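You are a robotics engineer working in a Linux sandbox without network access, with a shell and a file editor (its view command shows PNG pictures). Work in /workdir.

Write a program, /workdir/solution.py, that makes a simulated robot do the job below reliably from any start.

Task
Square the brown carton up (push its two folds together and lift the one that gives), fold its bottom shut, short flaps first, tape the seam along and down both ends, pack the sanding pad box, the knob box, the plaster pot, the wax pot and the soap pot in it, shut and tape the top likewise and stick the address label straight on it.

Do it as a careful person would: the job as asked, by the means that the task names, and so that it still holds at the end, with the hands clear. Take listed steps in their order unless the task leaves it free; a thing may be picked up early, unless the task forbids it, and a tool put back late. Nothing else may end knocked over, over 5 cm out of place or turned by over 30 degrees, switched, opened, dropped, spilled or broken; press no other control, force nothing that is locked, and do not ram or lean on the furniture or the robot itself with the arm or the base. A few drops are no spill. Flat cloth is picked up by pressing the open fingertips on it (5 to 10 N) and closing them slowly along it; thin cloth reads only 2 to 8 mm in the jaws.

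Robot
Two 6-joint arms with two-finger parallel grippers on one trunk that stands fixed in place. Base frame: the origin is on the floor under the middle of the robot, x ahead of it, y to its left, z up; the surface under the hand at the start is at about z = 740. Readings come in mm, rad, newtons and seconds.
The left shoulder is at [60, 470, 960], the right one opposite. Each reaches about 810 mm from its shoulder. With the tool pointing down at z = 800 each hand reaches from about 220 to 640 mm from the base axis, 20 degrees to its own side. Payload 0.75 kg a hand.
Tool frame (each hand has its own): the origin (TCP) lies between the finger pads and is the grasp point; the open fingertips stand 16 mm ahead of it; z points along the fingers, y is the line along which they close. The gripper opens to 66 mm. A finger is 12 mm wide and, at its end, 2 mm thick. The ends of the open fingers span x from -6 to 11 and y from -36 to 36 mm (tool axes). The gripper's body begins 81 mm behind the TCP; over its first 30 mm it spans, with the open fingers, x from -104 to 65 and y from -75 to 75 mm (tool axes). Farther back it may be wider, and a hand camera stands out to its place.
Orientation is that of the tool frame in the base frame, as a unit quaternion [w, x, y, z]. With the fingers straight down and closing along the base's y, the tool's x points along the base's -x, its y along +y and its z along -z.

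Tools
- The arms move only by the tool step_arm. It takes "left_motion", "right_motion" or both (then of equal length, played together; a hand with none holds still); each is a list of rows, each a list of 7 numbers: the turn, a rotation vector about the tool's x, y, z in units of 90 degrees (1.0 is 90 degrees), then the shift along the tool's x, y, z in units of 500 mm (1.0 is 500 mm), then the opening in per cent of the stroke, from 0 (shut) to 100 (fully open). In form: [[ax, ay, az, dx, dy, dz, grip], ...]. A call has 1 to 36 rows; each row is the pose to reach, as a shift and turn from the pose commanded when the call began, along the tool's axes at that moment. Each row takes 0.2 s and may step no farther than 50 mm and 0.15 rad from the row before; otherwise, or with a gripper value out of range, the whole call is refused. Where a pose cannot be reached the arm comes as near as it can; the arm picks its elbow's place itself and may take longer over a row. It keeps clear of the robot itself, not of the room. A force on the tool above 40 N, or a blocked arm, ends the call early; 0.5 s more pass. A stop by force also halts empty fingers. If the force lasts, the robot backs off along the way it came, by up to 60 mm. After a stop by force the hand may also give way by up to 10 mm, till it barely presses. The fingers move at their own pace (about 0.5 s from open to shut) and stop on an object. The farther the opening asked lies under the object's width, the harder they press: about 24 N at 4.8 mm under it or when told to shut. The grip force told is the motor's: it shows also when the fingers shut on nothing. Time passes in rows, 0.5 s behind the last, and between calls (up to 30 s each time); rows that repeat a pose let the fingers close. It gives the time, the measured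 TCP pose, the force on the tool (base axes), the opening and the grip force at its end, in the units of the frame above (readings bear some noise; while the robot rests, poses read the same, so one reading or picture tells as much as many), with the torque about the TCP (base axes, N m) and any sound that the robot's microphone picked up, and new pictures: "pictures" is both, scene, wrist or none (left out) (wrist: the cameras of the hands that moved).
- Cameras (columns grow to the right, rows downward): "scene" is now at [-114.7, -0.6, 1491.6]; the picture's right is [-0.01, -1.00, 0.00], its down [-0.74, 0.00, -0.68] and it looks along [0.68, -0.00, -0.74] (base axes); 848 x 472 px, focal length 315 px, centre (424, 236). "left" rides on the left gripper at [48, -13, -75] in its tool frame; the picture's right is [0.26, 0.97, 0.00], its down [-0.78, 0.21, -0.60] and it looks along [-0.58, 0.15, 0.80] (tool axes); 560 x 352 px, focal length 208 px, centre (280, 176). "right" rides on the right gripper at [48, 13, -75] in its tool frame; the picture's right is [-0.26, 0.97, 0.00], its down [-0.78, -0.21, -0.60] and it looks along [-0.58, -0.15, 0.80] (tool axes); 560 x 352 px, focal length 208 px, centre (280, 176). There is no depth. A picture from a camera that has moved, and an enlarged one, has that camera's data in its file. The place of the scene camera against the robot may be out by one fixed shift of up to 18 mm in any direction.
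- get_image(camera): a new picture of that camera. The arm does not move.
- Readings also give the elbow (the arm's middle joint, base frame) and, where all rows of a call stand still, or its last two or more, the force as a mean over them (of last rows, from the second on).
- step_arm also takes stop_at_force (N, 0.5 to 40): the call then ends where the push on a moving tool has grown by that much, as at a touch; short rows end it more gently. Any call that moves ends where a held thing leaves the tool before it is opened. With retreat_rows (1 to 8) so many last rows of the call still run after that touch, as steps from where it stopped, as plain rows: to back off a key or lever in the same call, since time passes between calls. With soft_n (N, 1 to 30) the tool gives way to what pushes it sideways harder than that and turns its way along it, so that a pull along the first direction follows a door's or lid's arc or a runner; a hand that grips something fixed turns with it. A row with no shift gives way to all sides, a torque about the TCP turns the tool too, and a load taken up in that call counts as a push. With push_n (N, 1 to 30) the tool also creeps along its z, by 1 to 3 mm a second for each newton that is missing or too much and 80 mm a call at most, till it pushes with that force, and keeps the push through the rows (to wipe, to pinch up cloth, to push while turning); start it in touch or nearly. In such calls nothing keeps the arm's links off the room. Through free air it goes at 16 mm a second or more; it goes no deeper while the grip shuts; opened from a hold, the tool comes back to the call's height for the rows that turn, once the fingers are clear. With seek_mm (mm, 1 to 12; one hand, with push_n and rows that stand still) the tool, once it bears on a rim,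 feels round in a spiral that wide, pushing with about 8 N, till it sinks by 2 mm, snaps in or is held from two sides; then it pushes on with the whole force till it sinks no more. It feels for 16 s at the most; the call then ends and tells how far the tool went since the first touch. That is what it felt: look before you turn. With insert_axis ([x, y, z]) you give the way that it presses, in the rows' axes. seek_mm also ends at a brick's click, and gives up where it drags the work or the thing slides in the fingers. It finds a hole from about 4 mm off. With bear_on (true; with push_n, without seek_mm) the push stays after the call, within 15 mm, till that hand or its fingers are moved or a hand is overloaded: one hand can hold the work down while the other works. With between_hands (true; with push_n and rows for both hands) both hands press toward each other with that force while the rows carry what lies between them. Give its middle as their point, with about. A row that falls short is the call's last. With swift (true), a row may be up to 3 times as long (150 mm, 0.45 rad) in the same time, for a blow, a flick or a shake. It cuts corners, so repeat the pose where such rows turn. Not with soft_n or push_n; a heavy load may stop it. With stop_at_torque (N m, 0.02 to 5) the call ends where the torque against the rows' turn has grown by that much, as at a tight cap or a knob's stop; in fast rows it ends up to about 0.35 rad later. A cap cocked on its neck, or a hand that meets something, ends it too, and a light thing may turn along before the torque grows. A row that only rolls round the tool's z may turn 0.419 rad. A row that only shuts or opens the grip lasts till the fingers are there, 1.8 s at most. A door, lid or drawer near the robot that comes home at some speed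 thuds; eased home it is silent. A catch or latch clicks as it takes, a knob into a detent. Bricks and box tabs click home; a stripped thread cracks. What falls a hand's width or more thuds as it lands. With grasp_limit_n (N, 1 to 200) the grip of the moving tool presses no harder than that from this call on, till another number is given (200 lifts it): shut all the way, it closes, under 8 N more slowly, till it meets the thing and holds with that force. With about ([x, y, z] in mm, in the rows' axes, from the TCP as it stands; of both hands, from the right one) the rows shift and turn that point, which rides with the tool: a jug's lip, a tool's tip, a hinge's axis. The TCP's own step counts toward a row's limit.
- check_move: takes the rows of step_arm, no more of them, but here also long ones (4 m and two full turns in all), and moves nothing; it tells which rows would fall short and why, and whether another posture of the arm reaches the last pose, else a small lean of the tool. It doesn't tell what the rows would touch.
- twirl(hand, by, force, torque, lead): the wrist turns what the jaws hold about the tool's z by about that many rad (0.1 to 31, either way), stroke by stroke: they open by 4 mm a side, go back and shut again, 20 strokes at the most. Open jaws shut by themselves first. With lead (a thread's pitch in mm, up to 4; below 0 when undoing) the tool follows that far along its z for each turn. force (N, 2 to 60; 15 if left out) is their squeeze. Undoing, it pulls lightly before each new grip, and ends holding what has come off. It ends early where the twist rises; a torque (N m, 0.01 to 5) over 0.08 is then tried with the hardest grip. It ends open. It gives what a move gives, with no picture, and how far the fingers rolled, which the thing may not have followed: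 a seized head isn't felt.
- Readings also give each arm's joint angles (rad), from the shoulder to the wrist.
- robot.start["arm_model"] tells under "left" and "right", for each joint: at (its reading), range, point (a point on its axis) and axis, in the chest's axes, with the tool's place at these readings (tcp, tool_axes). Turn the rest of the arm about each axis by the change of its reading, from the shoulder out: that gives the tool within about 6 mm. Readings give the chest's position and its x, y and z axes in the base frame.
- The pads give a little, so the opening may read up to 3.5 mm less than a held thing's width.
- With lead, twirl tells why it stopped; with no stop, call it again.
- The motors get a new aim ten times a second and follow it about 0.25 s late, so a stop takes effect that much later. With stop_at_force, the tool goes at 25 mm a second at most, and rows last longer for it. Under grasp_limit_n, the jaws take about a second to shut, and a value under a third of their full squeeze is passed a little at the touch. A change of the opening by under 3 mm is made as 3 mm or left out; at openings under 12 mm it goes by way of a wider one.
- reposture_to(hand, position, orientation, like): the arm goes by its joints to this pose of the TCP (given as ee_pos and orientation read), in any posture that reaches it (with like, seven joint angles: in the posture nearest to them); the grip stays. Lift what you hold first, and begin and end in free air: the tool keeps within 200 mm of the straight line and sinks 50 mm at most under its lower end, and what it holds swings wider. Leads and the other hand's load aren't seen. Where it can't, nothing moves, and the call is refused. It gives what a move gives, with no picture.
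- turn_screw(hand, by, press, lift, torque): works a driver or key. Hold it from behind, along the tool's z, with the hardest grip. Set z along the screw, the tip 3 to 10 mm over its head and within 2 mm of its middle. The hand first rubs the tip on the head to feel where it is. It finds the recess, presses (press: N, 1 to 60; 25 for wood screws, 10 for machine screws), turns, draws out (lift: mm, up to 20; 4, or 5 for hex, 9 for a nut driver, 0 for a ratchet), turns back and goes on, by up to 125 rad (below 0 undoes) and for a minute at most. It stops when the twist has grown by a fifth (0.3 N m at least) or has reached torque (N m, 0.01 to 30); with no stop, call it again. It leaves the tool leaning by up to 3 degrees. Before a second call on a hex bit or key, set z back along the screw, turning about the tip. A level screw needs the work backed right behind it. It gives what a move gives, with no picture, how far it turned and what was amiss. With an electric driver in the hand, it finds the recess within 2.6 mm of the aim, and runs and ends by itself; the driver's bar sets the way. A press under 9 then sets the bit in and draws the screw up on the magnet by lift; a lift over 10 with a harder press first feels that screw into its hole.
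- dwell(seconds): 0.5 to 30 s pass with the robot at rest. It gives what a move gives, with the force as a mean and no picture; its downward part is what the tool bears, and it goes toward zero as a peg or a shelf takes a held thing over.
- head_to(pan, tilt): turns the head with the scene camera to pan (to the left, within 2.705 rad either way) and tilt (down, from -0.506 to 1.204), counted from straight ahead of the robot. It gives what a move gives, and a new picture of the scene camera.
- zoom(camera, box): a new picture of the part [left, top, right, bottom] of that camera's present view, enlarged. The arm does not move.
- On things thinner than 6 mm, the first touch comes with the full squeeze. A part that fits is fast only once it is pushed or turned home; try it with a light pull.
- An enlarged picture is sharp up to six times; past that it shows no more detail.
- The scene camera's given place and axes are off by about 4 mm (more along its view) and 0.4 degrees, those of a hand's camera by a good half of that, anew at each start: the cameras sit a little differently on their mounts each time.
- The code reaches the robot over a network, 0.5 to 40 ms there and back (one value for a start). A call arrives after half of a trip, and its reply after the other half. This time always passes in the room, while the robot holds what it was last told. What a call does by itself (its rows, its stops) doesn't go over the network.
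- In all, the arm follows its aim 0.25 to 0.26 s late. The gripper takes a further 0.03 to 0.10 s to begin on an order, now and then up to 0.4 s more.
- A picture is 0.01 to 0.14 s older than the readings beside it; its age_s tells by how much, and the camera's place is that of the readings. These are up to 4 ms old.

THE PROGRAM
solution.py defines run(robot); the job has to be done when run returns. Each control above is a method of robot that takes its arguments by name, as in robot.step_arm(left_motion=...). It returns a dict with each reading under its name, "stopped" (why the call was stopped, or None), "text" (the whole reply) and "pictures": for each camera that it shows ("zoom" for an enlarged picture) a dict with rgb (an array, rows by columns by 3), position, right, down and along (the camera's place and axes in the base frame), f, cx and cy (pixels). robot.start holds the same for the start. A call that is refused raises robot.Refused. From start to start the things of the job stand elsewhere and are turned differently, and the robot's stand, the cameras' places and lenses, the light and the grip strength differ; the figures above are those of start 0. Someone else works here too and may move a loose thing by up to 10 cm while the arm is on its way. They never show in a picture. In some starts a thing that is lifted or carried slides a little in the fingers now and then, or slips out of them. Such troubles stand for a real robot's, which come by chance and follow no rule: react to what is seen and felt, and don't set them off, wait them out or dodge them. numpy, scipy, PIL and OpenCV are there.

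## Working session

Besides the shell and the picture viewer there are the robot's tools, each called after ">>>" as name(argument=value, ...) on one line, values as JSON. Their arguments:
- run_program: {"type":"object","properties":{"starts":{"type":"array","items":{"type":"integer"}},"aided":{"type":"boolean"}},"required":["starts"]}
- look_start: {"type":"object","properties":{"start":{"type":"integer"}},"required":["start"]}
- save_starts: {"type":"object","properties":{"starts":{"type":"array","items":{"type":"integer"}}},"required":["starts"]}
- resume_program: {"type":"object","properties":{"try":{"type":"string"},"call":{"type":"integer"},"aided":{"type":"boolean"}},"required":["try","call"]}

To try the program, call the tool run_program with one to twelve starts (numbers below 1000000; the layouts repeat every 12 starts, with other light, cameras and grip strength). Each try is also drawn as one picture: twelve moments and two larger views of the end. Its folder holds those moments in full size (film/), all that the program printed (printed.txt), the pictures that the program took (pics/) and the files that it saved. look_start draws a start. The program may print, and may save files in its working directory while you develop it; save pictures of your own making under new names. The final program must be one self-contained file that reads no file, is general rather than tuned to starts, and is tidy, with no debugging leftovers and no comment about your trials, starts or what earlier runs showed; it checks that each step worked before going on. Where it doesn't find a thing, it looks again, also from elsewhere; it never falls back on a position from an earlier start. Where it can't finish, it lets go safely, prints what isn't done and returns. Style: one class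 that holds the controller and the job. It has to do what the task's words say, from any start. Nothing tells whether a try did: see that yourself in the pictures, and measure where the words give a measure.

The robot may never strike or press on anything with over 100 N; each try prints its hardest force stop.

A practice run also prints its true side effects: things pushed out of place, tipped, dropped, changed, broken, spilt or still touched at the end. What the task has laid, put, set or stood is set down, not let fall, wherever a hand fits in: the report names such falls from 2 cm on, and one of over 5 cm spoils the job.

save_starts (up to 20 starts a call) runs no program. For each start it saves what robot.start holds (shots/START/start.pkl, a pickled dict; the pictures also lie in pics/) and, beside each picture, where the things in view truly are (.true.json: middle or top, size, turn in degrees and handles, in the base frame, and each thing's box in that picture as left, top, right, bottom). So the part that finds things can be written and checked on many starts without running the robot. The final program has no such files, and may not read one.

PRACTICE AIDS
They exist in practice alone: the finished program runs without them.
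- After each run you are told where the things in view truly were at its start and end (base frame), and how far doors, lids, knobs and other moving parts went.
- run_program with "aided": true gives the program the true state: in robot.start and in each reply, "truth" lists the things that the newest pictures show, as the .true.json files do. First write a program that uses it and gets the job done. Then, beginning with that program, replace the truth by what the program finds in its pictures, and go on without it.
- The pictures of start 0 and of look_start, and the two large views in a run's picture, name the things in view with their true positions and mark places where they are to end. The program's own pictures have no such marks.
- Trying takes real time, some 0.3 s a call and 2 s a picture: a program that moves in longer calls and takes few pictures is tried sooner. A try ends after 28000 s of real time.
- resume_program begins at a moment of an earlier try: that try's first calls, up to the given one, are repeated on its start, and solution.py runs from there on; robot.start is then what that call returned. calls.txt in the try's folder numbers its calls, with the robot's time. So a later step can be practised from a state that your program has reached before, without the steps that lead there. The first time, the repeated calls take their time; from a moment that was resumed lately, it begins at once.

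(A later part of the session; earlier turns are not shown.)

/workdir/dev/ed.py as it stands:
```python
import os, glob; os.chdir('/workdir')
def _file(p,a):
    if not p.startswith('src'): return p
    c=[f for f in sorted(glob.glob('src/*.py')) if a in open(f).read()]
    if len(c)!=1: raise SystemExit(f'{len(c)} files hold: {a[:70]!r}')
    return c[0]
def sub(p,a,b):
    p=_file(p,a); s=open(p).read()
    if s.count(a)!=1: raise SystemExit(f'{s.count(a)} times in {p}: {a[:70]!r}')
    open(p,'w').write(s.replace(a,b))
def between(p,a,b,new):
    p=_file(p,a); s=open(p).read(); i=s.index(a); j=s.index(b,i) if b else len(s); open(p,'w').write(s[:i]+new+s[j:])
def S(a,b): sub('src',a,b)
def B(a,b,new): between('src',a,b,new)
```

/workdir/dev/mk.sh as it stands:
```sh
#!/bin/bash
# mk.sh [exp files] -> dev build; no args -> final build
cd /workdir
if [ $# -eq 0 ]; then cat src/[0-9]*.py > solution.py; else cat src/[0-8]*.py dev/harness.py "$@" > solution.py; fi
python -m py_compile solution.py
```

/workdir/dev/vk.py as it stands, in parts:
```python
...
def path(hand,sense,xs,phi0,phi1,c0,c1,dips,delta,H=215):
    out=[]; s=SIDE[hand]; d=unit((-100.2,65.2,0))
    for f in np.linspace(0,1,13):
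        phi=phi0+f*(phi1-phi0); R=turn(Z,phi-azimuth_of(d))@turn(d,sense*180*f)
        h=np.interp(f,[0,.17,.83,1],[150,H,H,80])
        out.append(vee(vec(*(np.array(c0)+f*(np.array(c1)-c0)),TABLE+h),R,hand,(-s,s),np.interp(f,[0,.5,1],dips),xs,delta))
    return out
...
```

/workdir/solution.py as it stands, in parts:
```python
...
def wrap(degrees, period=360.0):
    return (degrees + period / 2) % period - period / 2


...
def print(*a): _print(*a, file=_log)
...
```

```bash
cd /workdir && cat src/10_math.py; cat src/90_run.py
```

```text
# A pose of the tool with the opening (per cent) and the force to exert; None keeps the last value.
Way = namedtuple('Way', 'p R grip push', defaults=(None,) * 4)
# A picture and its camera; the columns of axes are right, down and along.
View = namedtuple('View', 'rgb origin axes f centre')
# How a thing looks, in its own axes: its edges, points of it that have a colour, and the edges that each flap may have.
Shape = namedtuple('Shape', 'lines spots colour flaps', defaults=(None, None, ()))
# The pose of the lifted tape gun in the tool's axes.
GUN_IN_HAND = Way(np.array([46.8, -18.0, 30.8]), np.array([[0.6756, 0, 0.7373], [0, -1, 0], [0.7373, 0, -0.6756]]))


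class Trouble(Exception):
    """A step of the job did not work."""


class Stopped(Trouble):
    """A move did not run to its end."""


def vec(*values):
    return np.array(values, float)


def unit(v):
    return np.asarray(v, float) / np.linalg.norm(v)


def turn(axis, degrees):
    return Rotation.from_rotvec(unit(axis) * np.radians(degrees)).as_matrix()


def rotvec(R):
    return Rotation.from_matrix(R).as_rotvec()


def from_rotvec(v):
    return Rotation.from_rotvec(v).as_matrix()


def heading(azimuth, dip=0.0):
    """The direction at this azimuth (from x to the left) and this far below the horizontal."""
    a, d = np.radians([azimuth, dip])
    return vec(np.cos(a) * np.cos(d), np.sin(a) * np.cos(d), -np.sin(d))


def azimuth_of(v):
    return float(np.degrees(np.arctan2(v[1], v[0])))


def wrap(degrees, period=360.0):
    return (degrees + period / 2) % period - period / 2


def frame(z, x=None, y=None):
    """The axes whose z is given and whose x (or y) lies as near as it can to the given one."""
    z = unit(z)
    x = unit(np.cross(y, z) if x is None else x - z * (z @ x))
    return np.c_[x, np.cross(z, x), z]


def standing_at(x, y, azimuth):
    """The pose of a thing on the table."""
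    return Way(vec(x, y, TABLE), turn(Z, azimuth))


def tip_at(p, R, grip=None, push=None, point=FINGERTIP):
    """The way point that brings this point of the tool to p."""
    return Way(np.asarray(p, float) - R @ point, R, grip, push)


def about(i, rad):
    """The rotation about coordinate axis i."""
    c, s, j, k = np.cos(rad), np.sin(rad), (i + 1) % 3, (i + 2) % 3
    R = np.eye(3)
    R[j, j], R[j, k], R[k, j], R[k, k] = c, -s, s, c
    return R


def forward(hand, q):
    """The tool's pose at these joint angles."""
    s = -SIDE[hand]
    upper = about(2, s * q[0]) @ about(1, q[1])
    fore = upper @ about(1, q[2] - np.pi / 2)
    last = fore @ about(0, s * q[3]) @ about(1, q[4]) @ about(0, s * q[5])
    wrist = SHOULDER * vec(1, -s, 1) + upper @ UPPER_ARM + fore[:, 0] * FOREARM
    return wrist + last[:, 0] * WRIST_TO_TOOL, last @ TOOL_IN_WRIST


def inverse(hand, p, R):
    """The joint angles for a pose, with the elbow up and the wrist bent down; limits are not looked at."""
    s = -SIDE[hand]
    wrist = p - R[:, 2] * WRIST_TO_TOOL - SHOULDER * vec(1, -s, 1)
    swivel, out = np.arctan2(wrist[1], wrist[0]), np.hypot(wrist[0], wrist[1])
    upper, span = np.linalg.norm(UPPER_ARM), np.linalg.norm(wrist)
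    cosine = (upper ** 2 + span ** 2 - FOREARM ** 2) / (2 * upper * span)
    if abs(cosine) > 1:
        raise Trouble(f'the {hand} arm cannot reach {np.round(p)}')
    lean = np.arctan2(out, wrist[2]) - np.arccos(cosine) - np.arctan2(UPPER_ARM[0], UPPER_ARM[2])
    elbow = about(1, lean) @ UPPER_ARM
    pitch = np.arctan2(elbow[2] - wrist[2], out - elbow[0])
    M = (about(2, swivel) @ about(1, pitch)).T @ R @ TOOL_IN_WRIST.T
    return vec(s * swivel, lean, pitch + np.pi / 2 - lean, s * np.arctan2(M[1, 0], -M[2, 0]),
               np.arccos(np.clip(M[0, 0], -1, 1)), s * np.arctan2(M[0, 1], M[0, 2]))


def lean_into_reach(hand, way, point=0 * Z):
    """The way point, leant a little about this point of the tool where the arm would be stretched out."""
    pivot = way.p + way.R @ point
    wrist, shoulder = way.p - way.R[:, 2] * WRIST_TO_TOOL - pivot, SHOULDER * vec(1, SIDE[hand], 1) - pivot
    a, b = np.linalg.norm(wrist), np.linalg.norm(shoulder)
    now, most = np.arccos(np.clip(vec(wrist @ shoulder, (a * a + b * b - SPAN ** 2) / 2) / (a * b), -1, 1))
    if now <= most:
        return way
    R = from_rotvec(unit(np.cross(wrist, shoulder)) * min(now - most, 0.2)) @ way.R
    return way._replace(p=pivot - R @ point, R=R)


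def ease(hand, path):
    """How far, in rad, the arm stays from its limits along a path; below zero it cannot follow it."""
    poses = [path[0][:2]]
    for way in path[1:]:
        p, R = poses[-1]
        spin = rotvec(R.T @ way.R)
        count = int(max(np.linalg.norm(way.p - p) / 25, np.linalg.norm(spin) / 0.12)) + 1
        poses += [(p + f * (way.p - p), R @ from_rotvec(f * spin)) for f in np.arange(1, count + 1) / count]
    try:
        q = np.unwrap([inverse(hand, *lean_into_reach(hand, Way(p, R))[:2]) for p, R in poses], axis=0)
    except Trouble:
        return -1.0
    return min((q - JOINT_MIN).min(), (JOINT_MAX - q).min())


def jacobian(hand, q, point):
    """The shift in m of a point of the tool for each rad of each joint."""
    places = np.array([p + R @ point for p, R in (forward(hand, q + d) for d in np.eye(7, 6) * 1e-5)])
    return (places[:6] - places[6]).T * 100


def project(view, points):
    d = (np.asarray(points, float) - view.origin) @ view.axes
    return view.centre + view.f * d[..., :2] / np.maximum(d[..., 2:], 1e-3)


def cast(view, pixels, z):
    """Where the rays through these pixels meet the height z."""
    d = (np.asarray(pixels, float) - view.centre) / view.f
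    d = np.concatenate([d, np.ones_like(d[..., :1])], -1) @ view.axes.T
    return view.origin + d * ((z - view.origin[2]) / d[..., 2])[..., None]


def sample(image, pixels):
    """The image at a two-dimensional array of pixel places; zero outside it."""
    return cv2.remap(image, pixels.astype(np.float32) - 0.5, None, cv2.INTER_LINEAR)


def chain(*points):
    """The lines from each point to the next."""
    return list(zip(points, points[1:]))


def ring(centre, radius, first=0.0, last=360.0, count=12):
    return [centre + radius * heading(azimuth) for azimuth in np.linspace(first, last, count + 1)]


def rectangle(centre, length, width):
    return [centre + vec(x * length, y * width, 0) / 2 for x, y in ((-1, -1), (1, -1), (1, 1), (-1, 1), (-1, -1))]


def box_edges(corners, eye):
    """The edges that are seen from eye of an upright box with these top corners round the z axis."""
    lines = chain(*corners)
    for a, b in chain(*corners):
        if (eye - a)[:2] @ (a + b)[:2] > 0:
            lines += chain(a, a - a * Z, b - b * Z, b)
    return lines


def flap_edges(side, height, angles):
    """The edges, at each angle, of the flap that is hinged at this height on the carton's side at this azimuth."""
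    out, half = (85, 122) if side % 180 else (120, 82)
    along, edges = half * heading(side + 90), []
    for angle in angles:
        hinge = out * heading(side) + (height - 1) * Z + CARD * heading(side, -angle)
        end = hinge + 85 * heading(side, -90 - angle)
        edges.append(chain(hinge - along, end - along, end + along, hinge + along, hinge - along))
    return np.array(edges)


def hand_outline(gap):
    """Points on the underside of the gripper, in the tool's axes."""
    fingers = [(x * (6 + back / 3), y * (gap / 2 + 2 + 0.36 * back), -back)
               for x, y, back in product((-1, 0, 1), (-1, 1), range(0, 80, 10))]
    rail = product((-24, 20), range(-75, 76, 15), [-88])
    cameras = [*product((38, 63), (-25, 0, 25), [-82]), *product([-103], (-22, 22), [-112])]
    return FINGERTIP + [*fingers, *rail, *cameras]


def room_round(things, points):
    """How near a set of points comes to any of these pairs of a standing thing and its pose."""
    room = np.inf
    for thing, pose in things:
        x, y, z = np.moveaxis((points - pose.p) @ pose.R, -1, 0)
        length, width, height = thing.size
        beside = np.hypot(x, y) - length / 2 if thing.round else np.maximum(abs(x) - length / 2, abs(y) - width / 2)
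        room = np.minimum(room, np.maximum(beside, z - height).min(-1))
    return room




def run(robot):
    Packer(robot).work()
```

```bash
cd /workdir && python - <<'E'
import sys; sys.path.insert(0,'dev')
from ed import *
S("""def wrap(degrees, period=360.0):
    return (degrees + period / 2) % period - period / 2


""","")
E
dev/mk.sh && wc -l solution.py && grep -n "^class\|^def run" solution.py && python - <<'E'
import re
s=open('/workdir/solution.py').read()
print([m.start() for m in re.finditer(r'\n{4,}',s)])
print(re.findall(r'open\(|truth|pickle|save',s))
E
tail -70 solution.py; cp solution.py tmp/final_078.py; cp -r src tmp/src_078
```

```text
1634 solution.py
81:class Trouble(Exception):
85:class Stopped(Trouble):
274:class Packer:
1633:def run(robot):
[]
[]

    def press_label(self):
        """Press the label on all over, from its stuck end on."""
        label = self.see_label_on_carton()
        points = [(48 - 16 * row, across * (-1) ** row) for row in range(7) for across in (30, 10, -10, -30)]
        self.enter(left=[self.press_on(label, 48, 30, up) for up in (110, 0)], grip=0.0)
        self.move(left=self.press_on(label, 48, 30, 12))
        self.settle('left')
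        self.check_carton_unmoved()
        self.move(left=self.dabs(label, points), step=21)
        self.shift(left=110 * Z)
        self.park('left')
        label = self.see_label_on_carton()
        if abs(azimuth_of(self.carton.R.T @ label.R[:, 0])) > 8:
            print('The label is not straight.')

    # ---------------------------------------------------------------- the job

    def withdraw(self):
        """Ease off, set down what is held, and take both hands out of the way."""
        for hand in HANDS:
            self.adopt_pose(hand, stopped=False)
            if not self.holds(hand):
                self.unload(hand)
        with suppress(Trouble, self.robot.Refused):
            self.move(**{hand: Way(grip=arm.grip if arm.set_down else max(arm.grip, 50.0))
                         for hand, arm in self.arms.items()}, grasp_limit_n=200)
        for hand in HANDS:
            p, R = self.pose(hand)
            back = p - 25 * R[:, 2] + 10 * Z
            with suppress(Trouble, self.robot.Refused):
                self.move(**{hand: [Way(back), Way(vec(*back[:2], max(back[2], TABLE + 350)))]}, step=15)
        for hand, arm in self.arms.items():
            with suppress(Trouble, self.robot.Refused):
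                if arm.set_down:
                    arm.set_down()
                self.park(hand)

    def attempt(self, name, step, *arguments):
        """Do a step, up to five times; tell whether it worked."""
        for _ in range(5):
            try:
                step(*arguments)
                return True
            except (Trouble, self.robot.Refused) as trouble:
                print(f'Trying to {name}: {trouble}.')
                self.withdraw()
        return False

    def work(self):
        """Do the job step by step, and tell what is not done."""
        steps = [('calibrate the cameras', self.calibrate),
                 ('square the carton up', self.square_up),
                 ('stand the carton bottom up', self.stand_up),
                 ('fold the short bottom flaps', self.fold_short_flaps, BOTTOM_UP),
                 ('shut and tape the bottom', self.seal, BOTTOM_UP),
                 ('turn the carton over', self.turn_over),
                 *((f'pack the {good.name}', self.pack, good) for good in GOODS),
                 ('fold the short top flaps', self.fold_short_flaps, UPRIGHT),
                 ('shut and tape the top', self.seal, UPRIGHT),
                 ('lay the label on the carton', self.lay_label),
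                 ('press the label on', self.press_label)]
        for done, step in enumerate(steps):
            if not self.attempt(*step):
                print('Not done:', ', '.join(name for name, *_ in steps[done:]))
                return


def run(robot):
    Packer(robot).work()
```

>>> run_program(starts=[100,101,102,103,104,105,106,107,108,109,110,111])

```text
start 100: the program ran to its end; ended at 1114 s after 568 calls; force stops 0; side effects: none; picture: runs/078_start100/film.png
truly, at the start (base frame, mm): brown carton middle [428.0, 63.0, 742.0], turned -96.0 degrees; sanding pad box middle [488.0, 376.0, 766.0], turned -14.0 degrees; brown carton inside top [384.0, 68.0, 828.0], turned -96.0 degrees; knob box middle [425.0, 301.0, 769.0], turned -14.0 degrees; plaster pot middle [469.0, 473.0, 780.0], turned -14.0 degrees; wax pot middle [508.0, 280.0, 769.0], turned -14.0 degrees; soap pot middle [554.0, 452.0, 783.0], turned -14.0 degrees; goods board middle [488.0, 376.0, 744.0], turned -14.0 degrees; brown carton back bottom flap middle [316.0, -95.0, 752.0], turned to 0.0 degrees (shut 90.0, open 0.0); brown carton front bottom flap middle [335.0, 74.0, 742.0], turned to 0.0 degrees (shut 90.0, open 0.0); brown carton left bottom flap middle [343.0, 108.0, 749.0], turned to 0.0 degrees (shut 90.0, open 0.0); brown carton back wall middle [410.0, -105.0, 752.0], turned to 178.0 degrees (shut 90.0, open 0.0); brown carton left wall middle [432.0, 98.0, 749.0], turned to 2.0 degrees (shut 90.0, open 0.0); brown carton back top flap middle [503.0, -116.0, 752.0], turned to 0.0 degrees (shut 90.0, open 0.0); brown carton front top flap middle [522.0, 53.0, 742.0], turned to 0.0 degrees (shut 90.0, open 0.0); brown carton left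 top flap middle [522.0, 88.0, 749.0], turned to 0.0 degrees (shut 90.0, open 0.0)
truly, at the end (base frame, mm): brown carton middle [464.0, 34.0, 792.0], turned -30.0 degrees; soap pot middle [397.0, -75.0, 777.0], turned -141.0 degrees; address label middle [403.0, -83.0, 845.0], turned -120.0 degrees; label feeder middle [520.0, -504.0, 777.0], turned -94.0 degrees; red tape gun middle [432.0, -333.0, 769.0], turned -3.0 degrees; goods board middle [488.0, 376.0, 744.0], turned -14.0 degrees
truly, parts that move: brown carton back bottom flap turns from 90 (shut) to 0 (open) degrees: 0 at the start, -6.1 to 90.3 on the way, 90 at the end; brown carton front bottom flap turns from 90 (shut) to 0 (open) degrees: 0 at the start, -7.3 to 90.3 on the way, 90 at the end; brown carton left bottom flap turns from 90 (shut) to 0 (open) degrees: 0 at the start, -0.5 to 106.7 on the way, 89.7 at the end; brown carton back wall turns from 90 (shut) to 0 (open) degrees: 178 at the start, 45 to 178 on the way, 90.9 at the end; brown carton left wall turns from 90 (shut) to 0 (open) degrees: 2 at the start, 2 to 135 on the way, 89.1 at the end; brown carton back top flap turns from 90 (shut) to 0 (open) degrees: 0 at the start, -10 to 90.3 on the way, 89.9 at the end; brown carton front top flap turns from 90 (shut) to 0 (open) degrees: 0 at the start, -5.9 to 90.3 on the way, 90 at the end; brown carton left top flap turns from 90 (shut) to 0 (open) degrees: 0 at the start, -1.9 to 105.7 on the way, 89.7 at the end

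start 101: the program ran to its end; ended at 1130 s after 559 calls; force stops 0; side effects: none; picture: runs/078_start101/film.png
truly, at the start (base frame, mm): brown carton middle [469.0, 129.0, 742.0], turned -104.0 degrees; sanding pad box middle [463.0, 427.0, 766.0], turned 1.0 degrees; brown carton inside top [426.0, 140.0, 828.0], turned -104.0 degrees; knob box middle [420.0, 338.0, 769.0], turned 1.0 degrees; plaster pot middle [419.0, 516.0, 780.0], turned 1.0 degrees; wax pot middle [506.0, 340.0, 769.0], turned 1.0 degrees; soap pot middle [506.0, 518.0, 783.0], turned 1.0 degrees; address label middle [358.0, -443.0, 815.0], turned -93.0 degrees; brown carton back bottom flap middle [337.0, -13.0, 752.0], turned to 0.0 degrees (shut 90.0, open 0.0); brown carton back wall middle [429.0, -36.0, 752.0], turned to 178.0 degrees (shut 90.0, open 0.0); brown carton front bottom flap middle [378.0, 152.0, 742.0], turned to 0.0 degrees (shut 90.0, open 0.0); goods board middle [463.0, 427.0, 744.0], turned 1.0 degrees; brown carton left bottom flap middle [391.0, 185.0, 749.0], turned to 0.0 degrees (shut 90.0, open 0.0); brown carton left wall middle [478.0, 163.0, 749.0], turned to 2.0 degrees (shut 90.0, open 0.0); brown carton back top flap middle [520.0, -58.0, 752.0], turned to 0.0 degrees (shut 90.0, open 0.0); brown carton front top flap middle [560.0, 107.0, 742.0], turned to 0.0 degrees (shut 90.0, open 0.0)
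truly, at the end (base frame, mm): brown carton middle [454.0, 31.0, 792.0], turned -31.0 degrees; soap pot middle [382.0, -74.0, 777.0], turned -158.0 degrees; address label middle [399.0, -78.0, 845.0], turned -120.0 degrees; label feeder middle [384.0, -445.0, 777.0], turned -93.0 degrees; goods board middle [463.0, 427.0, 744.0], turned 1.0 degrees
truly, parts that move: brown carton back bottom flap turns from 90 (shut) to 0 (open) degrees: 0 at the start, -7.6 to 90.3 on the way, 90 at the end; brown carton back wall turns from 90 (shut) to 0 (open) degrees: 178 at the start, 45 to 178 on the way, 90.2 at the end; brown carton front bottom flap turns from 90 (shut) to 0 (open) degrees: 0 at the start, -8.5 to 90.3 on the way, 90 at the end; brown carton left bottom flap turns from 90 (shut) to 0 (open) degrees: 0 at the start, -0.6 to 106.8 on the way, 89.7 at the end; brown carton left wall turns from 90 (shut) to 0 (open) degrees: 2 at the start, 2 to 135 on the way, 89.8 at the end; brown carton back top flap turns from 90 (shut) to 0 (open) degrees: 0 at the start, -10.2 to 90.3 on the way, 89.9 at the end; brown carton front top flap turns from 90 (shut) to 0 (open) degrees: 0 at the start, -6.3 to 90.3 on the way, 90 at the end; brown carton left top flap turns from 90 (shut) to 0 (open) degrees: 0 at the start, -1 to 98.1 on the way, 89.7 at the end

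start 102: the program ran to its end; ended at 1143 s after 570 calls; force stops 0; side effects: none; picture: runs/078_start102/film.png
truly, at the start (base frame, mm): brown carton middle [435.0, 80.0, 742.0], turned -90.0 degrees; sanding pad box middle [567.0, 392.0, 766.0], turned 114.0 degrees; brown carton inside top [390.0, 80.0, 828.0], turned -90.0 degrees; knob box middle [665.0, 388.0, 769.0], turned 114.0 degrees; plaster pot middle [502.0, 317.0, 780.0], turned 114.0 degrees; wax pot middle [630.0, 466.0, 769.0], turned 114.0 degrees; soap pot middle [466.0, 396.0, 783.0], turned 114.0 degrees; address label middle [439.0, -445.0, 815.0], turned -90.0 degrees; brown carton back bottom flap middle [341.0, -90.0, 752.0], turned to 0.0 degrees (shut 90.0, open 0.0); brown carton front bottom flap middle [341.0, 80.0, 742.0], turned to 0.0 degrees (shut 90.0, open 0.0); brown carton back wall middle [435.0, -90.0, 752.0], turned to 178.0 degrees (shut 90.0, open 0.0); brown carton left bottom flap middle [345.0, 115.0, 749.0], turned to 0.0 degrees (shut 90.0, open 0.0); brown carton left wall middle [435.0, 115.0, 749.0], turned to 2.0 degrees (shut 90.0, open 0.0); brown carton back top flap middle [529.0, -90.0, 752.0], turned to 0.0 degrees (shut 90.0, open 0.0); brown carton front top flap middle [529.0, 80.0, 742.0], turned to 0.0 degrees (shut 90.0, open 0.0); brown carton left top flap middle [525.0, 115.0, 749.0], turned to 0.0 degrees (shut 90.0, open 0.0)
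truly, at the end (base frame, mm): brown carton middle [454.0, 34.0, 792.0], turned -30.0 degrees; soap pot middle [386.0, -71.0, 777.0], turned 105.0 degrees; address label middle [397.0, -76.0, 845.0], turned -119.0 degrees; label feeder middle [465.0, -445.0, 777.0], turned -90.0 degrees; red tape gun middle [447.0, -300.0, 769.0], turned -3.0 degrees
truly, parts that move: brown carton back bottom flap turns from 90 (shut) to 0 (open) degrees: 0 at the start, -6.9 to 90.3 on the way, 90 at the end; brown carton front bottom flap turns from 90 (shut) to 0 (open) degrees: 0 at the start, -7.8 to 90.3 on the way, 90 at the end; brown carton back wall turns from 90 (shut) to 0 (open) degrees: 178 at the start, 45 to 178 on the way, 90.8 at the end; brown carton left bottom flap turns from 90 (shut) to 0 (open) degrees: 0 at the start, -0.1 to 107.2 on the way, 89.7 at the end; brown carton left wall turns from 90 (shut) to 0 (open) degrees: 2 at the start, 2 to 135 on the way, 89.2 at the end; brown carton back top flap turns from 90 (shut) to 0 (open) degrees: 0 at the start, -10.6 to 90.3 on the way, 89.8 at the end; brown carton front top flap turns from 90 (shut) to 0 (open) degrees: 0 at the start, -6.9 to 90.3 on the way, 90 at the end; brown carton left top flap turns from 90 (shut) to 0 (open) degrees: 0 at the start, -1.1 to 97.6 on the way, 89.7 at the end

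start 103: the simulator could not run this start; take another

start 104: the program ran to its end; ended at 1508 s after 756 calls; force stops 0; side effects: none; picture: runs/078_start104/film.png
truly, at the start (base frame, mm): sanding pad box middle [569.0, 364.0, 766.0], turned 84.0 degrees; brown carton inside top [420.0, 101.0, 828.0], turned -82.0 degrees; knob box middle [652.0, 312.0, 769.0], turned 84.0 degrees; plaster pot middle [475.0, 332.0, 780.0], turned 84.0 degrees; wax pot middle [661.0, 397.0, 769.0], turned 84.0 degrees; soap pot middle [484.0, 418.0, 783.0], turned 84.0 degrees; address label middle [406.0, -450.0, 815.0], turned -83.0 degrees; brown carton back bottom flap middle [396.0, -75.0, 752.0], turned to 0.0 degrees (shut 90.0, open 0.0); brown carton back wall middle [488.0, -61.0, 752.0], turned to 178.0 degrees (shut 90.0, open 0.0); brown carton front bottom flap middle [371.0, 94.0, 742.0], turned to 0.0 degrees (shut 90.0, open 0.0); brown carton left bottom flap middle [370.0, 129.0, 749.0], turned to 0.0 degrees (shut 90.0, open 0.0); brown carton left wall middle [459.0, 142.0, 749.0], turned to 2.0 degrees (shut 90.0, open 0.0); brown carton back top flap middle [581.0, -48.0, 752.0], turned to 0.0 degrees (shut 90.0, open 0.0); goods board middle [569.0, 364.0, 744.0], turned 84.0 degrees; red tape gun middle [433.0, -289.0, 769.0], turned 5.0 degrees; brown carton left top flap middle [548.0, 155.0, 749.0], turned to 0.0 degrees (shut 90.0, open 0.0)
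truly, at the end (base frame, mm): brown carton middle [453.0, 29.0, 792.0], turned -32.0 degrees; soap pot middle [382.0, -77.0, 777.0], turned -44.0 degrees; address label middle [394.0, -79.0, 845.0], turned -120.0 degrees; label feeder middle [432.0, -447.0, 777.0], turned -83.0 degrees; red tape gun middle [424.0, -282.0, 769.0], turned 0.0 degrees
truly, parts that move: brown carton back bottom flap turns from 90 (shut) to 0 (open) degrees: 0 at the start, -7.7 to 90.3 on the way, 90 at the end; brown carton back wall turns from 90 (shut) to 0 (open) degrees: 178 at the start, 45 to 178 on the way, 91.6 at the end; brown carton front bottom flap turns from 90 (shut) to 0 (open) degrees: 0 at the start, -8.3 to 90.3 on the way, 90 at the end; brown carton left bottom flap turns from 90 (shut) to 0 (open) degrees: 0 at the start, -2.9 to 107.7 on the way, 89.7 at the end; brown carton left wall turns from 90 (shut) to 0 (open) degrees: 2 at the start, 2 to 135 on the way, 88.4 at the end; brown carton back top flap turns from 90 (shut) to 0 (open) degrees: 0 at the start, -10.4 to 90.3 on the way, 89.9 at the end; brown carton left top flap turns from 90 (shut) to 0 (open) degrees: 0 at the start, -1.9 to 98 on the way, 89.7 at the end; brown carton front top flap turns from 90 (shut) to 0 (open) degrees: 0 at the start, -6.2 to 90.3 on the way, 90 at the end
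Trying to shut and tape the bottom: tape is missing on the left end.
Trying to shut and tape the bottom: tape is missing on the left end.

start 105: the program ran to its end; ended at 1237 s after 613 calls; force stops 5, the hardest at 41 N; side effects: none; picture: runs/078_start105/film.png
truly, at the start (base frame, mm): brown carton middle [398.0, 42.0, 742.0], turned -83.0 degrees; sanding pad box middle [431.0, 379.0, 766.0], turned -166.0 degrees; brown carton inside top [354.0, 37.0, 828.0], turned -83.0 degrees; knob box middle [453.0, 475.0, 769.0], turned -166.0 degrees; plaster pot middle [493.0, 301.0, 780.0], turned -166.0 degrees; wax pot middle [370.0, 454.0, 769.0], turned -166.0 degrees; soap pot middle [408.0, 281.0, 783.0], turned -166.0 degrees; address label middle [330.0, -505.0, 815.0], turned -90.0 degrees; goods board middle [431.0, 379.0, 744.0], turned -166.0 degrees; brown carton front bottom flap middle [305.0, 31.0, 742.0], turned to 0.0 degrees (shut 90.0, open 0.0); brown carton back bottom flap middle [325.0, -137.0, 752.0], turned to 0.0 degrees (shut 90.0, open 0.0); brown carton left bottom flap middle [305.0, 67.0, 749.0], turned to 0.0 degrees (shut 90.0, open 0.0); brown carton back wall middle [418.0, -126.0, 752.0], turned to 178.0 degrees (shut 90.0, open 0.0); brown carton left wall middle [394.0, 77.0, 749.0], turned to 2.0 degrees (shut 90.0, open 0.0); brown carton left top flap middle [483.0, 88.0, 749.0], turned to 0.0 degrees (shut 90.0, open 0.0); brown carton front top flap middle [491.0, 53.0, 742.0], turned to 0.0 degrees (shut 90.0, open 0.0)
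truly, at the end (base frame, mm): brown carton middle [470.0, 58.0, 792.0], turned -22.0 degrees; sanding pad box middle [485.0, -53.0, 764.0], turned -31.0 degrees; brown carton inside top [437.0, -22.0, 748.0], turned -22.0 degrees; knob box middle [488.0, -58.0, 801.0], turned -32.0 degrees; plaster pot middle [444.0, 11.0, 774.0], turned 24.0 degrees; soap pot middle [401.0, -57.0, 778.0], turned -117.0 degrees; address label middle [330.0, -505.0, 815.0], turned -90.0 degrees; label feeder middle [356.0, -505.0, 777.0], turned -90.0 degrees; goods board middle [431.0, 379.0, 744.0], turned -166.0 degrees; red tape gun middle [402.0, -333.0, 769.0], turned 7.0 degrees
truly, parts that move: brown carton front bottom flap turns from 90 (shut) to 0 (open) degrees: 0 at the start, -7.8 to 90.3 on the way, 89.9 at the end; brown carton back bottom flap turns from 90 (shut) to 0 (open) degrees: 0 at the start, -7 to 90.3 on the way, 90 at the end; brown carton left bottom flap turns from 90 (shut) to 0 (open) degrees: 0 at the start, -0.3 to 107.5 on the way, 89.7 at the end; brown carton back wall turns from 90 (shut) to 0 (open) degrees: 178 at the start, 45 to 178 on the way, 88 at the end; brown carton left wall turns from 90 (shut) to 0 (open) degrees: 2 at the start, 2 to 135 on the way, 92 at the end; brown carton left top flap turns from 90 (shut) to 0 (open) degrees: 0 at the start, -1.3 to 103.1 on the way, 88.3 at the end; brown carton front top flap turns from 90 (shut) to 0 (open) degrees: 0 at the start, -6.2 to 1.5 on the way, 0.9 at the end; brown carton back top flap turns from 90 (shut) to 0 (open) degrees: 0 at the start, -10.6 to 53 on the way, 28 at the end
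Trying to pack the wax pot: stopped in row 5 (left hand): the held thing left the tool; the commanded pose is now the measured one.
Trying to shut and tape the top: stopped in row 16 (right hand): the force on the tool passed its limit at 41 N (the readings are from after the stop); the commanded pose is now the measured one.
Trying to shut and tape the top: stopped in row 17 (right hand): the force on the tool passed its limit at 40 N (the readings are from after the stop); the commanded pose is now the measured one.
Trying to shut and tape the top: stopped in row 17 (right hand): the force on the tool passed its limit at 40 N (the readings are from after the stop); the commanded pose is now the measured one.
Trying to shut and tape the top: stopped in row 16 (right hand): the force on the tool passed its limit at 40 N (the readings are from after the stop); the commanded pose is now the measured one.
Trying to shut and tape the top: stopped in row 16 (right hand): the force on the tool passed its limit at 40 N (the readings are from after the stop); the commanded pose is now the measured one.
Not done: shut and tape the top, lay the label on the carton, press the label on

start 106: the program ran to its end; ended at 1152 s after 583 calls; force stops 0; side effects: none; picture: runs/078_start106/film.png
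truly, at the start (base frame, mm): sanding pad box middle [390.0, 419.0, 766.0], turned -172.0 degrees; brown carton inside top [391.0, 120.0, 828.0], turned -97.0 degrees; knob box middle [422.0, 512.0, 769.0], turned -172.0 degrees; plaster pot middle [444.0, 335.0, 780.0], turned -172.0 degrees; wax pot middle [337.0, 500.0, 769.0], turned -172.0 degrees; soap pot middle [358.0, 323.0, 783.0], turned -172.0 degrees; address label middle [370.0, -449.0, 815.0], turned -99.0 degrees; brown carton back bottom flap middle [320.0, -42.0, 752.0], turned to 0.0 degrees (shut 90.0, open 0.0); brown carton back wall middle [413.0, -54.0, 752.0], turned to 178.0 degrees (shut 90.0, open 0.0); brown carton back top flap middle [506.0, -66.0, 752.0], turned to 0.0 degrees (shut 90.0, open 0.0); brown carton front bottom flap middle [342.0, 127.0, 742.0], turned to 0.0 degrees (shut 90.0, open 0.0); brown carton left bottom flap middle [350.0, 161.0, 749.0], turned to 0.0 degrees (shut 90.0, open 0.0); brown carton left wall middle [440.0, 149.0, 749.0], turned to 2.0 degrees (shut 90.0, open 0.0); brown carton front top flap middle [528.0, 102.0, 742.0], turned to 0.0 degrees (shut 90.0, open 0.0); brown carton left top flap middle [529.0, 138.0, 749.0], turned to 0.0 degrees (shut 90.0, open 0.0); red tape gun middle [423.0, -278.0, 769.0], turned -2.0 degrees
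truly, at the end (base frame, mm): soap pot middle [379.0, -75.0, 777.0], turned 61.0 degrees; address label middle [393.0, -76.0, 845.0], turned -117.0 degrees; label feeder middle [395.0, -453.0, 777.0], turned -99.0 degrees; goods board middle [390.0, 419.0, 744.0], turned -172.0 degrees; red tape gun middle [419.0, -275.0, 769.0], turned -5.0 degrees
truly, parts that move: brown carton back bottom flap turns from 90 (shut) to 0 (open) degrees: 0 at the start, -7.3 to 90.3 on the way, 90 at the end; brown carton back wall turns from 90 (shut) to 0 (open) degrees: 178 at the start, 45 to 178 on the way, 90.8 at the end; brown carton back top flap turns from 90 (shut) to 0 (open) degrees: 0 at the start, -10.8 to 90.3 on the way, 89.9 at the end; brown carton front bottom flap turns from 90 (shut) to 0 (open) degrees: 0 at the start, -9.1 to 90.3 on the way, 90 at the end; brown carton left bottom flap turns from 90 (shut) to 0 (open) degrees: 0 at the start, -0.5 to 107 on the way, 89.7 at the end; brown carton left wall turns from 90 (shut) to 0 (open) degrees: 2 at the start, 2 to 135 on the way, 89.2 at the end; brown carton front top flap turns from 90 (shut) to 0 (open) degrees: 0 at the start, -6.9 to 90.3 on the way, 90 at the end; brown carton left top flap turns from 90 (shut) to 0 (open) degrees: 0 at the start, -0.7 to 100.8 on the way, 89.7 at the end

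start 107: the program ran to its end; ended at 355 s after 176 calls; force stops 0; side effects: none; picture: runs/078_start107/film.png
truly, at the start (base frame, mm): brown carton middle [453.0, 77.0, 742.0], turned -96.0 degrees; sanding pad box middle [461.0, 391.0, 766.0], turned 32.0 degrees; brown carton inside top [409.0, 82.0, 828.0], turned -96.0 degrees; knob box middle [470.0, 293.0, 769.0], turned 32.0 degrees; plaster pot middle [378.0, 446.0, 780.0], turned 32.0 degrees; wax pot middle [543.0, 338.0, 769.0], turned 32.0 degrees; soap pot middle [452.0, 491.0, 783.0], turned 32.0 degrees; address label middle [414.0, -449.0, 815.0], turned -93.0 degrees; brown carton back bottom flap middle [341.0, -82.0, 752.0], turned to 0.0 degrees (shut 90.0, open 0.0); brown carton back wall middle [435.0, -92.0, 752.0], turned to 178.0 degrees (shut 90.0, open 0.0); brown carton front bottom flap middle [360.0, 87.0, 742.0], turned to 0.0 degrees (shut 90.0, open 0.0); brown carton left bottom flap middle [368.0, 122.0, 749.0], turned to 0.0 degrees (shut 90.0, open 0.0); brown carton left wall middle [457.0, 112.0, 749.0], turned to 2.0 degrees (shut 90.0, open 0.0); brown carton back top flap middle [528.0, -102.0, 752.0], turned to 0.0 degrees (shut 90.0, open 0.0); brown carton front top flap middle [546.0, 67.0, 742.0], turned to 0.0 degrees (shut 90.0, open 0.0); brown carton left top flap middle [546.0, 102.0, 749.0], turned to 0.0 degrees (shut 90.0, open 0.0)
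truly, at the end (base frame, mm): brown carton middle [602.0, -263.0, 950.0], turned -70.0 degrees; sanding pad box middle [461.0, 391.0, 766.0], turned 32.0 degrees; knob box middle [470.0, 293.0, 769.0], turned 32.0 degrees; plaster pot middle [378.0, 446.0, 780.0], turned 32.0 degrees; wax pot middle [543.0, 338.0, 769.0], turned 32.0 degrees; soap pot middle [452.0, 491.0, 783.0], turned 32.0 degrees; address label middle [414.0, -449.0, 815.0], turned -93.0 degrees; label feeder middle [440.0, -450.0, 777.0], turned -93.0 degrees; goods board middle [461.0, 391.0, 744.0], turned 32.0 degrees; brown carton front top flap middle [520.0, -293.0, 914.0], turned to 0.3 degrees (shut 90.0, open 0.0); red tape gun middle [417.0, -298.0, 769.0], turned 1.0 degrees; brown carton right top flap middle [596.0, -393.0, 835.0], turned to -0.0 degrees (shut 90.0, open 0.0)
truly, parts that move: brown carton back bottom flap turns from 90 (shut) to 0 (open) degrees: 0 at the start, -6.4 to 0.2 on the way, -0.3 at the end; brown carton back wall turns from 90 (shut) to 0 (open) degrees: 178 at the start, 45 to 178 on the way, 87.9 at the end; brown carton front bottom flap turns from 90 (shut) to 0 (open) degrees: 0 at the start, -8.3 to 77.2 on the way, 38.4 at the end; brown carton left bottom flap turns from 90 (shut) to 0 (open) degrees: 0 at the start, -1.2 to 106.9 on the way, 83.9 at the end; brown carton left wall turns from 90 (shut) to 0 (open) degrees: 2 at the start, 2 to 135 on the way, 91.8 at the end; brown carton back top flap turns from 90 (shut) to 0 (open) degrees: 0 at the start, 0 to 3 on the way, 3 at the end; brown carton front top flap turns from 90 (shut) to 0 (open) degrees: 0 at the start, 0 to 3 on the way, 0.3 at the end; brown carton left top flap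 turns from 90 (shut) to 0 (open) degrees: 0 at the start, -0.1 to 1.2 on the way, 1.2 at the end
Trying to fold the short bottom flaps: the carton is not seen.
Trying to fold the short bottom flaps: the carton is not seen.
Trying to fold the short bottom flaps: the carton is not seen.
Trying to fold the short bottom flaps: the carton is not seen.
Trying to fold the short bottom flaps: the carton is not seen.
Not done: fold the short bottom flaps, shut and tape the bottom, turn the carton over, pack the sanding pad box, pack the knob box, pack the plaster pot, pack the wax pot, pack the soap pot, fold the short top flaps, shut and tape the top, lay the label on the carton, press the label on

start 108: the simulator could not run this start; take another

start 109: the program ran to its end; ended at 1180 s after 609 calls; force stops 0; side effects: none; picture: runs/078_start109/film.png
truly, at the start (base frame, mm): sanding pad box middle [564.0, 388.0, 766.0], turned 111.0 degrees; brown carton inside top [440.0, 82.0, 828.0], turned -88.0 degrees; knob box middle [662.0, 378.0, 769.0], turned 111.0 degrees; plaster pot middle [495.0, 316.0, 780.0], turned 111.0 degrees; wax pot middle [632.0, 458.0, 769.0], turned 111.0 degrees; soap pot middle [464.0, 398.0, 783.0], turned 111.0 degrees; address label middle [457.0, -440.0, 815.0], turned -95.0 degrees; brown carton back bottom flap middle [397.0, -89.0, 752.0], turned to 0.0 degrees (shut 90.0, open 0.0); brown carton front bottom flap middle [391.0, 80.0, 742.0], turned to 0.0 degrees (shut 90.0, open 0.0); brown carton left bottom flap middle [393.0, 116.0, 749.0], turned to 0.0 degrees (shut 90.0, open 0.0); brown carton back wall middle [491.0, -86.0, 752.0], turned to 178.0 degrees (shut 90.0,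 open 0.0); brown carton left wall middle [483.0, 119.0, 749.0], turned to 2.0 degrees (shut 90.0, open 0.0); brown carton back top flap middle [585.0, -82.0, 752.0], turned to 0.0 degrees (shut 90.0, open 0.0); brown carton front top flap middle [578.0, 88.0, 742.0], turned to 0.0 degrees (shut 90.0, open 0.0); brown carton left top flap middle [573.0, 123.0, 749.0], turned to 0.0 degrees (shut 90.0, open 0.0); goods board middle [564.0, 388.0, 744.0], turned 111.0 degrees
truly, at the end (base frame, mm): brown carton middle [450.0, 32.0, 792.0], turned -30.0 degrees; soap pot middle [378.0, -77.0, 777.0], turned -17.0 degrees; address label middle [392.0, -84.0, 845.0], turned -119.0 degrees; label feeder middle [483.0, -442.0, 777.0], turned -95.0 degrees
truly, parts that move: brown carton back bottom flap turns from 90 (shut) to 0 (open) degrees: 0 at the start, -7.8 to 90.3 on the way, 90 at the end; brown carton front bottom flap turns from 90 (shut) to 0 (open) degrees: 0 at the start, -9.1 to 90.3 on the way, 90 at the end; brown carton left bottom flap turns from 90 (shut) to 0 (open) degrees: 0 at the start, -0.2 to 107.7 on the way, 89.7 at the end; brown carton back wall turns from 90 (shut) to 0 (open) degrees: 178 at the start, 45 to 178 on the way, 90.2 at the end; brown carton left wall turns from 90 (shut) to 0 (open) degrees: 2 at the start, 2 to 135 on the way, 89.8 at the end; brown carton back top flap turns from 90 (shut) to 0 (open) degrees: 0 at the start, -10.8 to 90.3 on the way, 89.9 at the end; brown carton front top flap turns from 90 (shut) to 0 (open) degrees: 0 at the start, -7.1 to 90.3 on the way, 90 at the end; brown carton left top flap turns from 90 (shut) to 0 (open) degrees: 0 at the start, -1 to 100.2 on the way, 89.7 at the end
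Trying to pack the wax pot: something is in the way of the left hand.

start 110: the program ran to its end; ended at 1266 s after 632 calls; force stops 0; side effects: none; picture: runs/078_start110/film.png
truly, at the start (base frame, mm): brown carton middle [419.0, 116.0, 742.0], turned -86.0 degrees; sanding pad box middle [608.0, 377.0, 766.0], turned 176.0 degrees; brown carton inside top [374.0, 112.0, 828.0], turned -86.0 degrees; knob box middle [659.0, 462.0, 769.0], turned 176.0 degrees; plaster pot middle [644.0, 285.0, 780.0], turned 176.0 degrees; wax pot middle [573.0, 468.0, 769.0], turned 176.0 degrees; soap pot middle [557.0, 291.0, 783.0], turned 176.0 degrees; address label middle [473.0, -455.0, 815.0], turned -82.0 degrees; brown carton back bottom flap middle [338.0, -61.0, 752.0], turned to 0.0 degrees (shut 90.0, open 0.0); brown carton back wall middle [431.0, -54.0, 752.0], turned to 178.0 degrees (shut 90.0, open 0.0); brown carton front bottom flap middle [325.0, 109.0, 742.0], turned to 0.0 degrees (shut 90.0, open 0.0); brown carton back top flap middle [525.0, -47.0, 752.0], turned to 0.0 degrees (shut 90.0, open 0.0); brown carton left bottom flap middle [327.0, 144.0, 749.0], turned to 0.0 degrees (shut 90.0, open 0.0); brown carton left wall middle [416.0, 151.0, 749.0], turned to 2.0 degrees (shut 90.0, open 0.0); brown carton front top flap middle [512.0, 122.0, 742.0], turned to 0.0 degrees (shut 90.0, open 0.0); brown carton left top flap middle [506.0, 157.0, 749.0], turned to 0.0 degrees (shut 90.0, open 0.0)
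truly, at the end (base frame, mm): soap pot middle [382.0, -79.0, 778.0], turned 78.0 degrees; address label middle [395.0, -84.0, 845.0], turned -119.0 degrees; label feeder middle [498.0, -452.0, 777.0], turned -82.0 degrees; red tape gun middle [418.0, -293.0, 769.0], turned -1.0 degrees
truly, parts that move: brown carton back bottom flap turns from 90 (shut) to 0 (open) degrees: 0 at the start, -8.1 to 90.3 on the way, 90 at the end; brown carton back wall turns from 90 (shut) to 0 (open) degrees: 178 at the start, 45 to 178 on the way, 90 at the end; brown carton front bottom flap turns from 90 (shut) to 0 (open) degrees: 0 at the start, -8.7 to 90.3 on the way, 90 at the end; brown carton back top flap turns from 90 (shut) to 0 (open) degrees: 0 at the start, -10.4 to 90.3 on the way, 89.8 at the end; brown carton left bottom flap turns from 90 (shut) to 0 (open) degrees: 0 at the start, -0.4 to 107.2 on the way, 89.7 at the end; brown carton left wall turns from 90 (shut) to 0 (open) degrees: 2 at the start, 2 to 135 on the way, 90 at the end; brown carton front top flap turns from 90 (shut) to 0 (open) degrees: 0 at the start, -7 to 90.3 on the way, 90 at the end; brown carton left top flap turns from 90 (shut) to 0 (open) degrees: 0 at the start, -0.7 to 99.9 on the way, 89.7 at the end
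Trying to shut and tape the top: the long flaps are not shut.

start 111: the program ran to its end; ended at 1313 s after 659 calls; force stops 0; side effects: none; picture: runs/078_start111/film.png
truly, at the start (base frame, mm): brown carton middle [434.0, 100.0, 742.0], turned -78.0 degrees; sanding pad box middle [501.0, 393.0, 766.0], turned -116.0 degrees; brown carton inside top [390.0, 91.0, 828.0], turned -78.0 degrees; knob box middle [441.0, 471.0, 769.0], turned -116.0 degrees; plaster pot middle [600.0, 391.0, 780.0], turned -116.0 degrees; wax pot middle [403.0, 393.0, 769.0], turned -116.0 degrees; soap pot middle [562.0, 313.0, 783.0], turned -116.0 degrees; address label middle [471.0, -442.0, 815.0], turned -92.0 degrees; brown carton front bottom flap middle [342.0, 80.0, 742.0], turned to 0.0 degrees (shut 90.0, open 0.0); brown carton back bottom flap middle [378.0, -86.0, 752.0], turned to 0.0 degrees (shut 90.0, open 0.0); brown carton left bottom flap middle [338.0, 115.0, 749.0], turned to 0.0 degrees (shut 90.0, open 0.0); brown carton back wall middle [470.0, -66.0, 752.0], turned to 178.0 degrees (shut 90.0, open 0.0); brown carton left wall middle [426.0, 134.0, 749.0], turned to 2.0 degrees (shut 90.0, open 0.0); brown carton front top flap middle [525.0, 120.0, 742.0], turned to 0.0 degrees (shut 90.0, open 0.0); brown carton back top flap middle [561.0, -46.0, 752.0], turned to 0.0 degrees (shut 90.0, open 0.0); brown carton left top flap middle [514.0, 153.0, 749.0], turned to 0.0 degrees (shut 90.0, open 0.0)
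truly, at the end (base frame, mm): brown carton middle [451.0, 28.0, 792.0], turned -32.0 degrees; soap pot middle [373.0, -76.0, 777.0], turned 131.0 degrees; address label middle [393.0, -83.0, 845.0], turned -121.0 degrees; label feeder middle [497.0, -443.0, 777.0], turned -92.0 degrees; goods board middle [501.0, 393.0, 744.0], turned -116.0 degrees
truly, parts that move: brown carton front bottom flap turns from 90 (shut) to 0 (open) degrees: 0 at the start, -9.7 to 90.3 on the way, 90 at the end; brown carton back bottom flap turns from 90 (shut) to 0 (open) degrees: 0 at the start, -8.8 to 90.3 on the way, 90 at the end; brown carton left bottom flap turns from 90 (shut) to 0 (open) degrees: 0 at the start, -0.8 to 107.1 on the way, 89.7 at the end; brown carton back wall turns from 90 (shut) to 0 (open) degrees: 178 at the start, 45 to 178 on the way, 87.9 at the end; brown carton left wall turns from 90 (shut) to 0 (open) degrees: 2 at the start, 2 to 135 on the way, 92.1 at the end; brown carton front top flap turns from 90 (shut) to 0 (open) degrees: 0 at the start, -7.4 to 90.3 on the way, 90 at the end; brown carton back top flap turns from 90 (shut) to 0 (open) degrees: 0 at the start, -10.2 to 90.3 on the way, 89.9 at the end; brown carton left top flap turns from 90 (shut) to 0 (open) degrees: 0 at the start, -0.7 to 100.8 on the way, 89.7 at the end
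Trying to shut and tape the bottom: tape is missing on the left end.
```

```bash
cd /workdir; ls runs/078_start107 runs/078_start107/film; sed -n 95,176p runs/078_start107/calls.txt | cut -c1-170; ls -la --time-style=full-iso runs/078_start1*/film.png runs/078_start103 runs/078_start108 | head -40
```

```text
runs/078_start107:
calls.txt
film
film.png
pics
printed.txt
solution.py

runs/078_start107/film:
00_0s.png
01_8s.png
02_26s.png
03_59s.png
04_84s.png
05_101s.png
06_122s.png
07_167s.png
08_204s.png
09_260s.png
10_306s.png
11_355s.png
95 181.0 s step_arm
96 181.9 s step_arm
97 183.8 s step_arm
98 184.5 s step_arm
99 187.9 s step_arm
100 189.0 s step_arm
101 190.8 s step_arm
102 192.1 s step_arm
103 197.2 s step_arm
104 197.2 s zoom
105 197.7 s zoom
106 204.0 s step_arm
107 204.0 s zoom
108 205.8 s step_arm
109 206.5 s step_arm
110 207.2 s step_arm
111 207.9 s step_arm
112 209.8 s step_arm
113 212.2 s step_arm
114 214.9 s step_arm
115 215.6 s step_arm
116 218.5 s step_arm
117 221.4 s step_arm
118 225.8 s step_arm
119 228.2 s step_arm
120 230.1 s step_arm
121 245.6 s dwell
122 249.6 s step_arm
123 251.7 s step_arm
124 253.2 s step_arm
125 254.4 s step_arm
126 260.2 s step_arm
127 260.2 s zoom
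128 268.1 s step_arm
129 269.6 s dwell
130 269.7 s get_image
131 274.0 s step_arm
132 278.2 s step_arm
133 279.9 s step_arm
134 281.6 s step_arm
135 282.7 s step_arm
136 283.9 s step_arm
137 283.9 s zoom
138 288.7 s step_arm
139 290.2 s dwell
140 290.2 s get_image
141 294.5 s step_arm
142 295.6 s step_arm
143 297.6 s step_arm
144 299.3 s step_arm
145 300.4 s step_arm
146 301.5 s step_arm
147 301.5 s zoom
148 306.3 s step_arm
149 307.8 s dwell
150 307.8 s get_image
151 312.2 s step_arm
152 313.4 s step_arm
153 315.3 s step_arm
154 317.0 s step_arm
155 318.1 s step_arm
156 319.2 s step_arm
157 319.2 s zoom
158 324.1 s step_arm
159 325.6 s dwell
160 325.6 s get_image
161 329.9 s step_arm
162 331.1 s step_arm
163 333.0 s step_arm
164 334.7 s step_arm
165 335.8 s step_arm
166 336.9 s step_arm
167 336.9 s zoom
168 341.8 s step_arm
169 343.3 s dwell
170 343.3 s get_image
171 347.7 s step_arm
172 348.8 s step_arm
173 350.7 s step_arm
174 352.4 s step_arm
175 353.5 s step_arm
176 354.6 s step_arm
-rw-r--r-- 1 agent agent 1616718 1970-01-01 00:00:00.000000000 +0000 runs/078_start100/film.png
-rw-r--r-- 1 agent agent 1548530 1970-01-01 00:00:00.000000000 +0000 runs/078_start101/film.png
-rw-r--r-- 1 agent agent 1516092 1970-01-01 00:00:00.000000000 +0000 runs/078_start102/film.png
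-rw-r--r-- 1 agent agent 1556394 1970-01-01 00:00:00.000000000 +0000 runs/078_start104/film.png
-rw-r--r-- 1 agent agent 1570955 1970-01-01 00:00:00.000000000 +0000 runs/078_start105/film.png
-rw-r--r-- 1 agent agent 1558065 1970-01-01 00:00:00.000000000 +0000 runs/078_start106/film.png
-rw-r--r-- 1 agent agent 1607919 1970-01-01 00:00:00.000000000 +0000 runs/078_start107/film.png
-rw-r--r-- 1 agent agent 1570123 1970-01-01 00:00:00.000000000 +0000 runs/078_start109/film.png
-rw-r--r-- 1 agent agent 1588246 1970-01-01 00:00:00.000000000 +0000 runs/078_start110/film.png
-rw-r--r-- 1 agent agent 1548342 1970-01-01 00:00:00.000000000 +0000 runs/078_start111/film.png

runs/078_start103:
total 152
drwxr-xr-x   4 agent agent  4096 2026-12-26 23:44:25.908743745 +0000 .
drwxr-xr-x 184 agent agent  4096 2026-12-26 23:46:10.372747563 +0000 ..
drwxr-xr-x   2 agent agent 36864 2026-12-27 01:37:27.748686449 +0000 .link
drwxr-xr-x   2 agent agent 12288 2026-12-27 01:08:25.173680335 +0000 pics
-rw-r--r--   1 agent agent   191 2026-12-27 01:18:17.424949572 +0000 printed.txt
-rw-r--r--   1 agent agent 86601 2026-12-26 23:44:25.243223588 +0000 solution.py

runs/078_start108:
total 152
drwxr-xr-x   4 agent agent  4096 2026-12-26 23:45:18.884745681 +0000 .
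drwxr-xr-x 184 agent agent  4096 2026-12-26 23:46:10.372747563 +0000 ..
drwxr-xr-x   2 agent agent 36864 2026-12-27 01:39:09.530877613 +0000 .link
drwxr-xr-x   2 agent agent 12288 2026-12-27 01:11:03.968103040 +0000 pics
-rw-r--r--   1 agent agent   253 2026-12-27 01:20:59.692955503 +0000 printed.txt
-rw-r--r--   1 agent agent 86601 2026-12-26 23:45:18.329388674 +0000 solution.py
```

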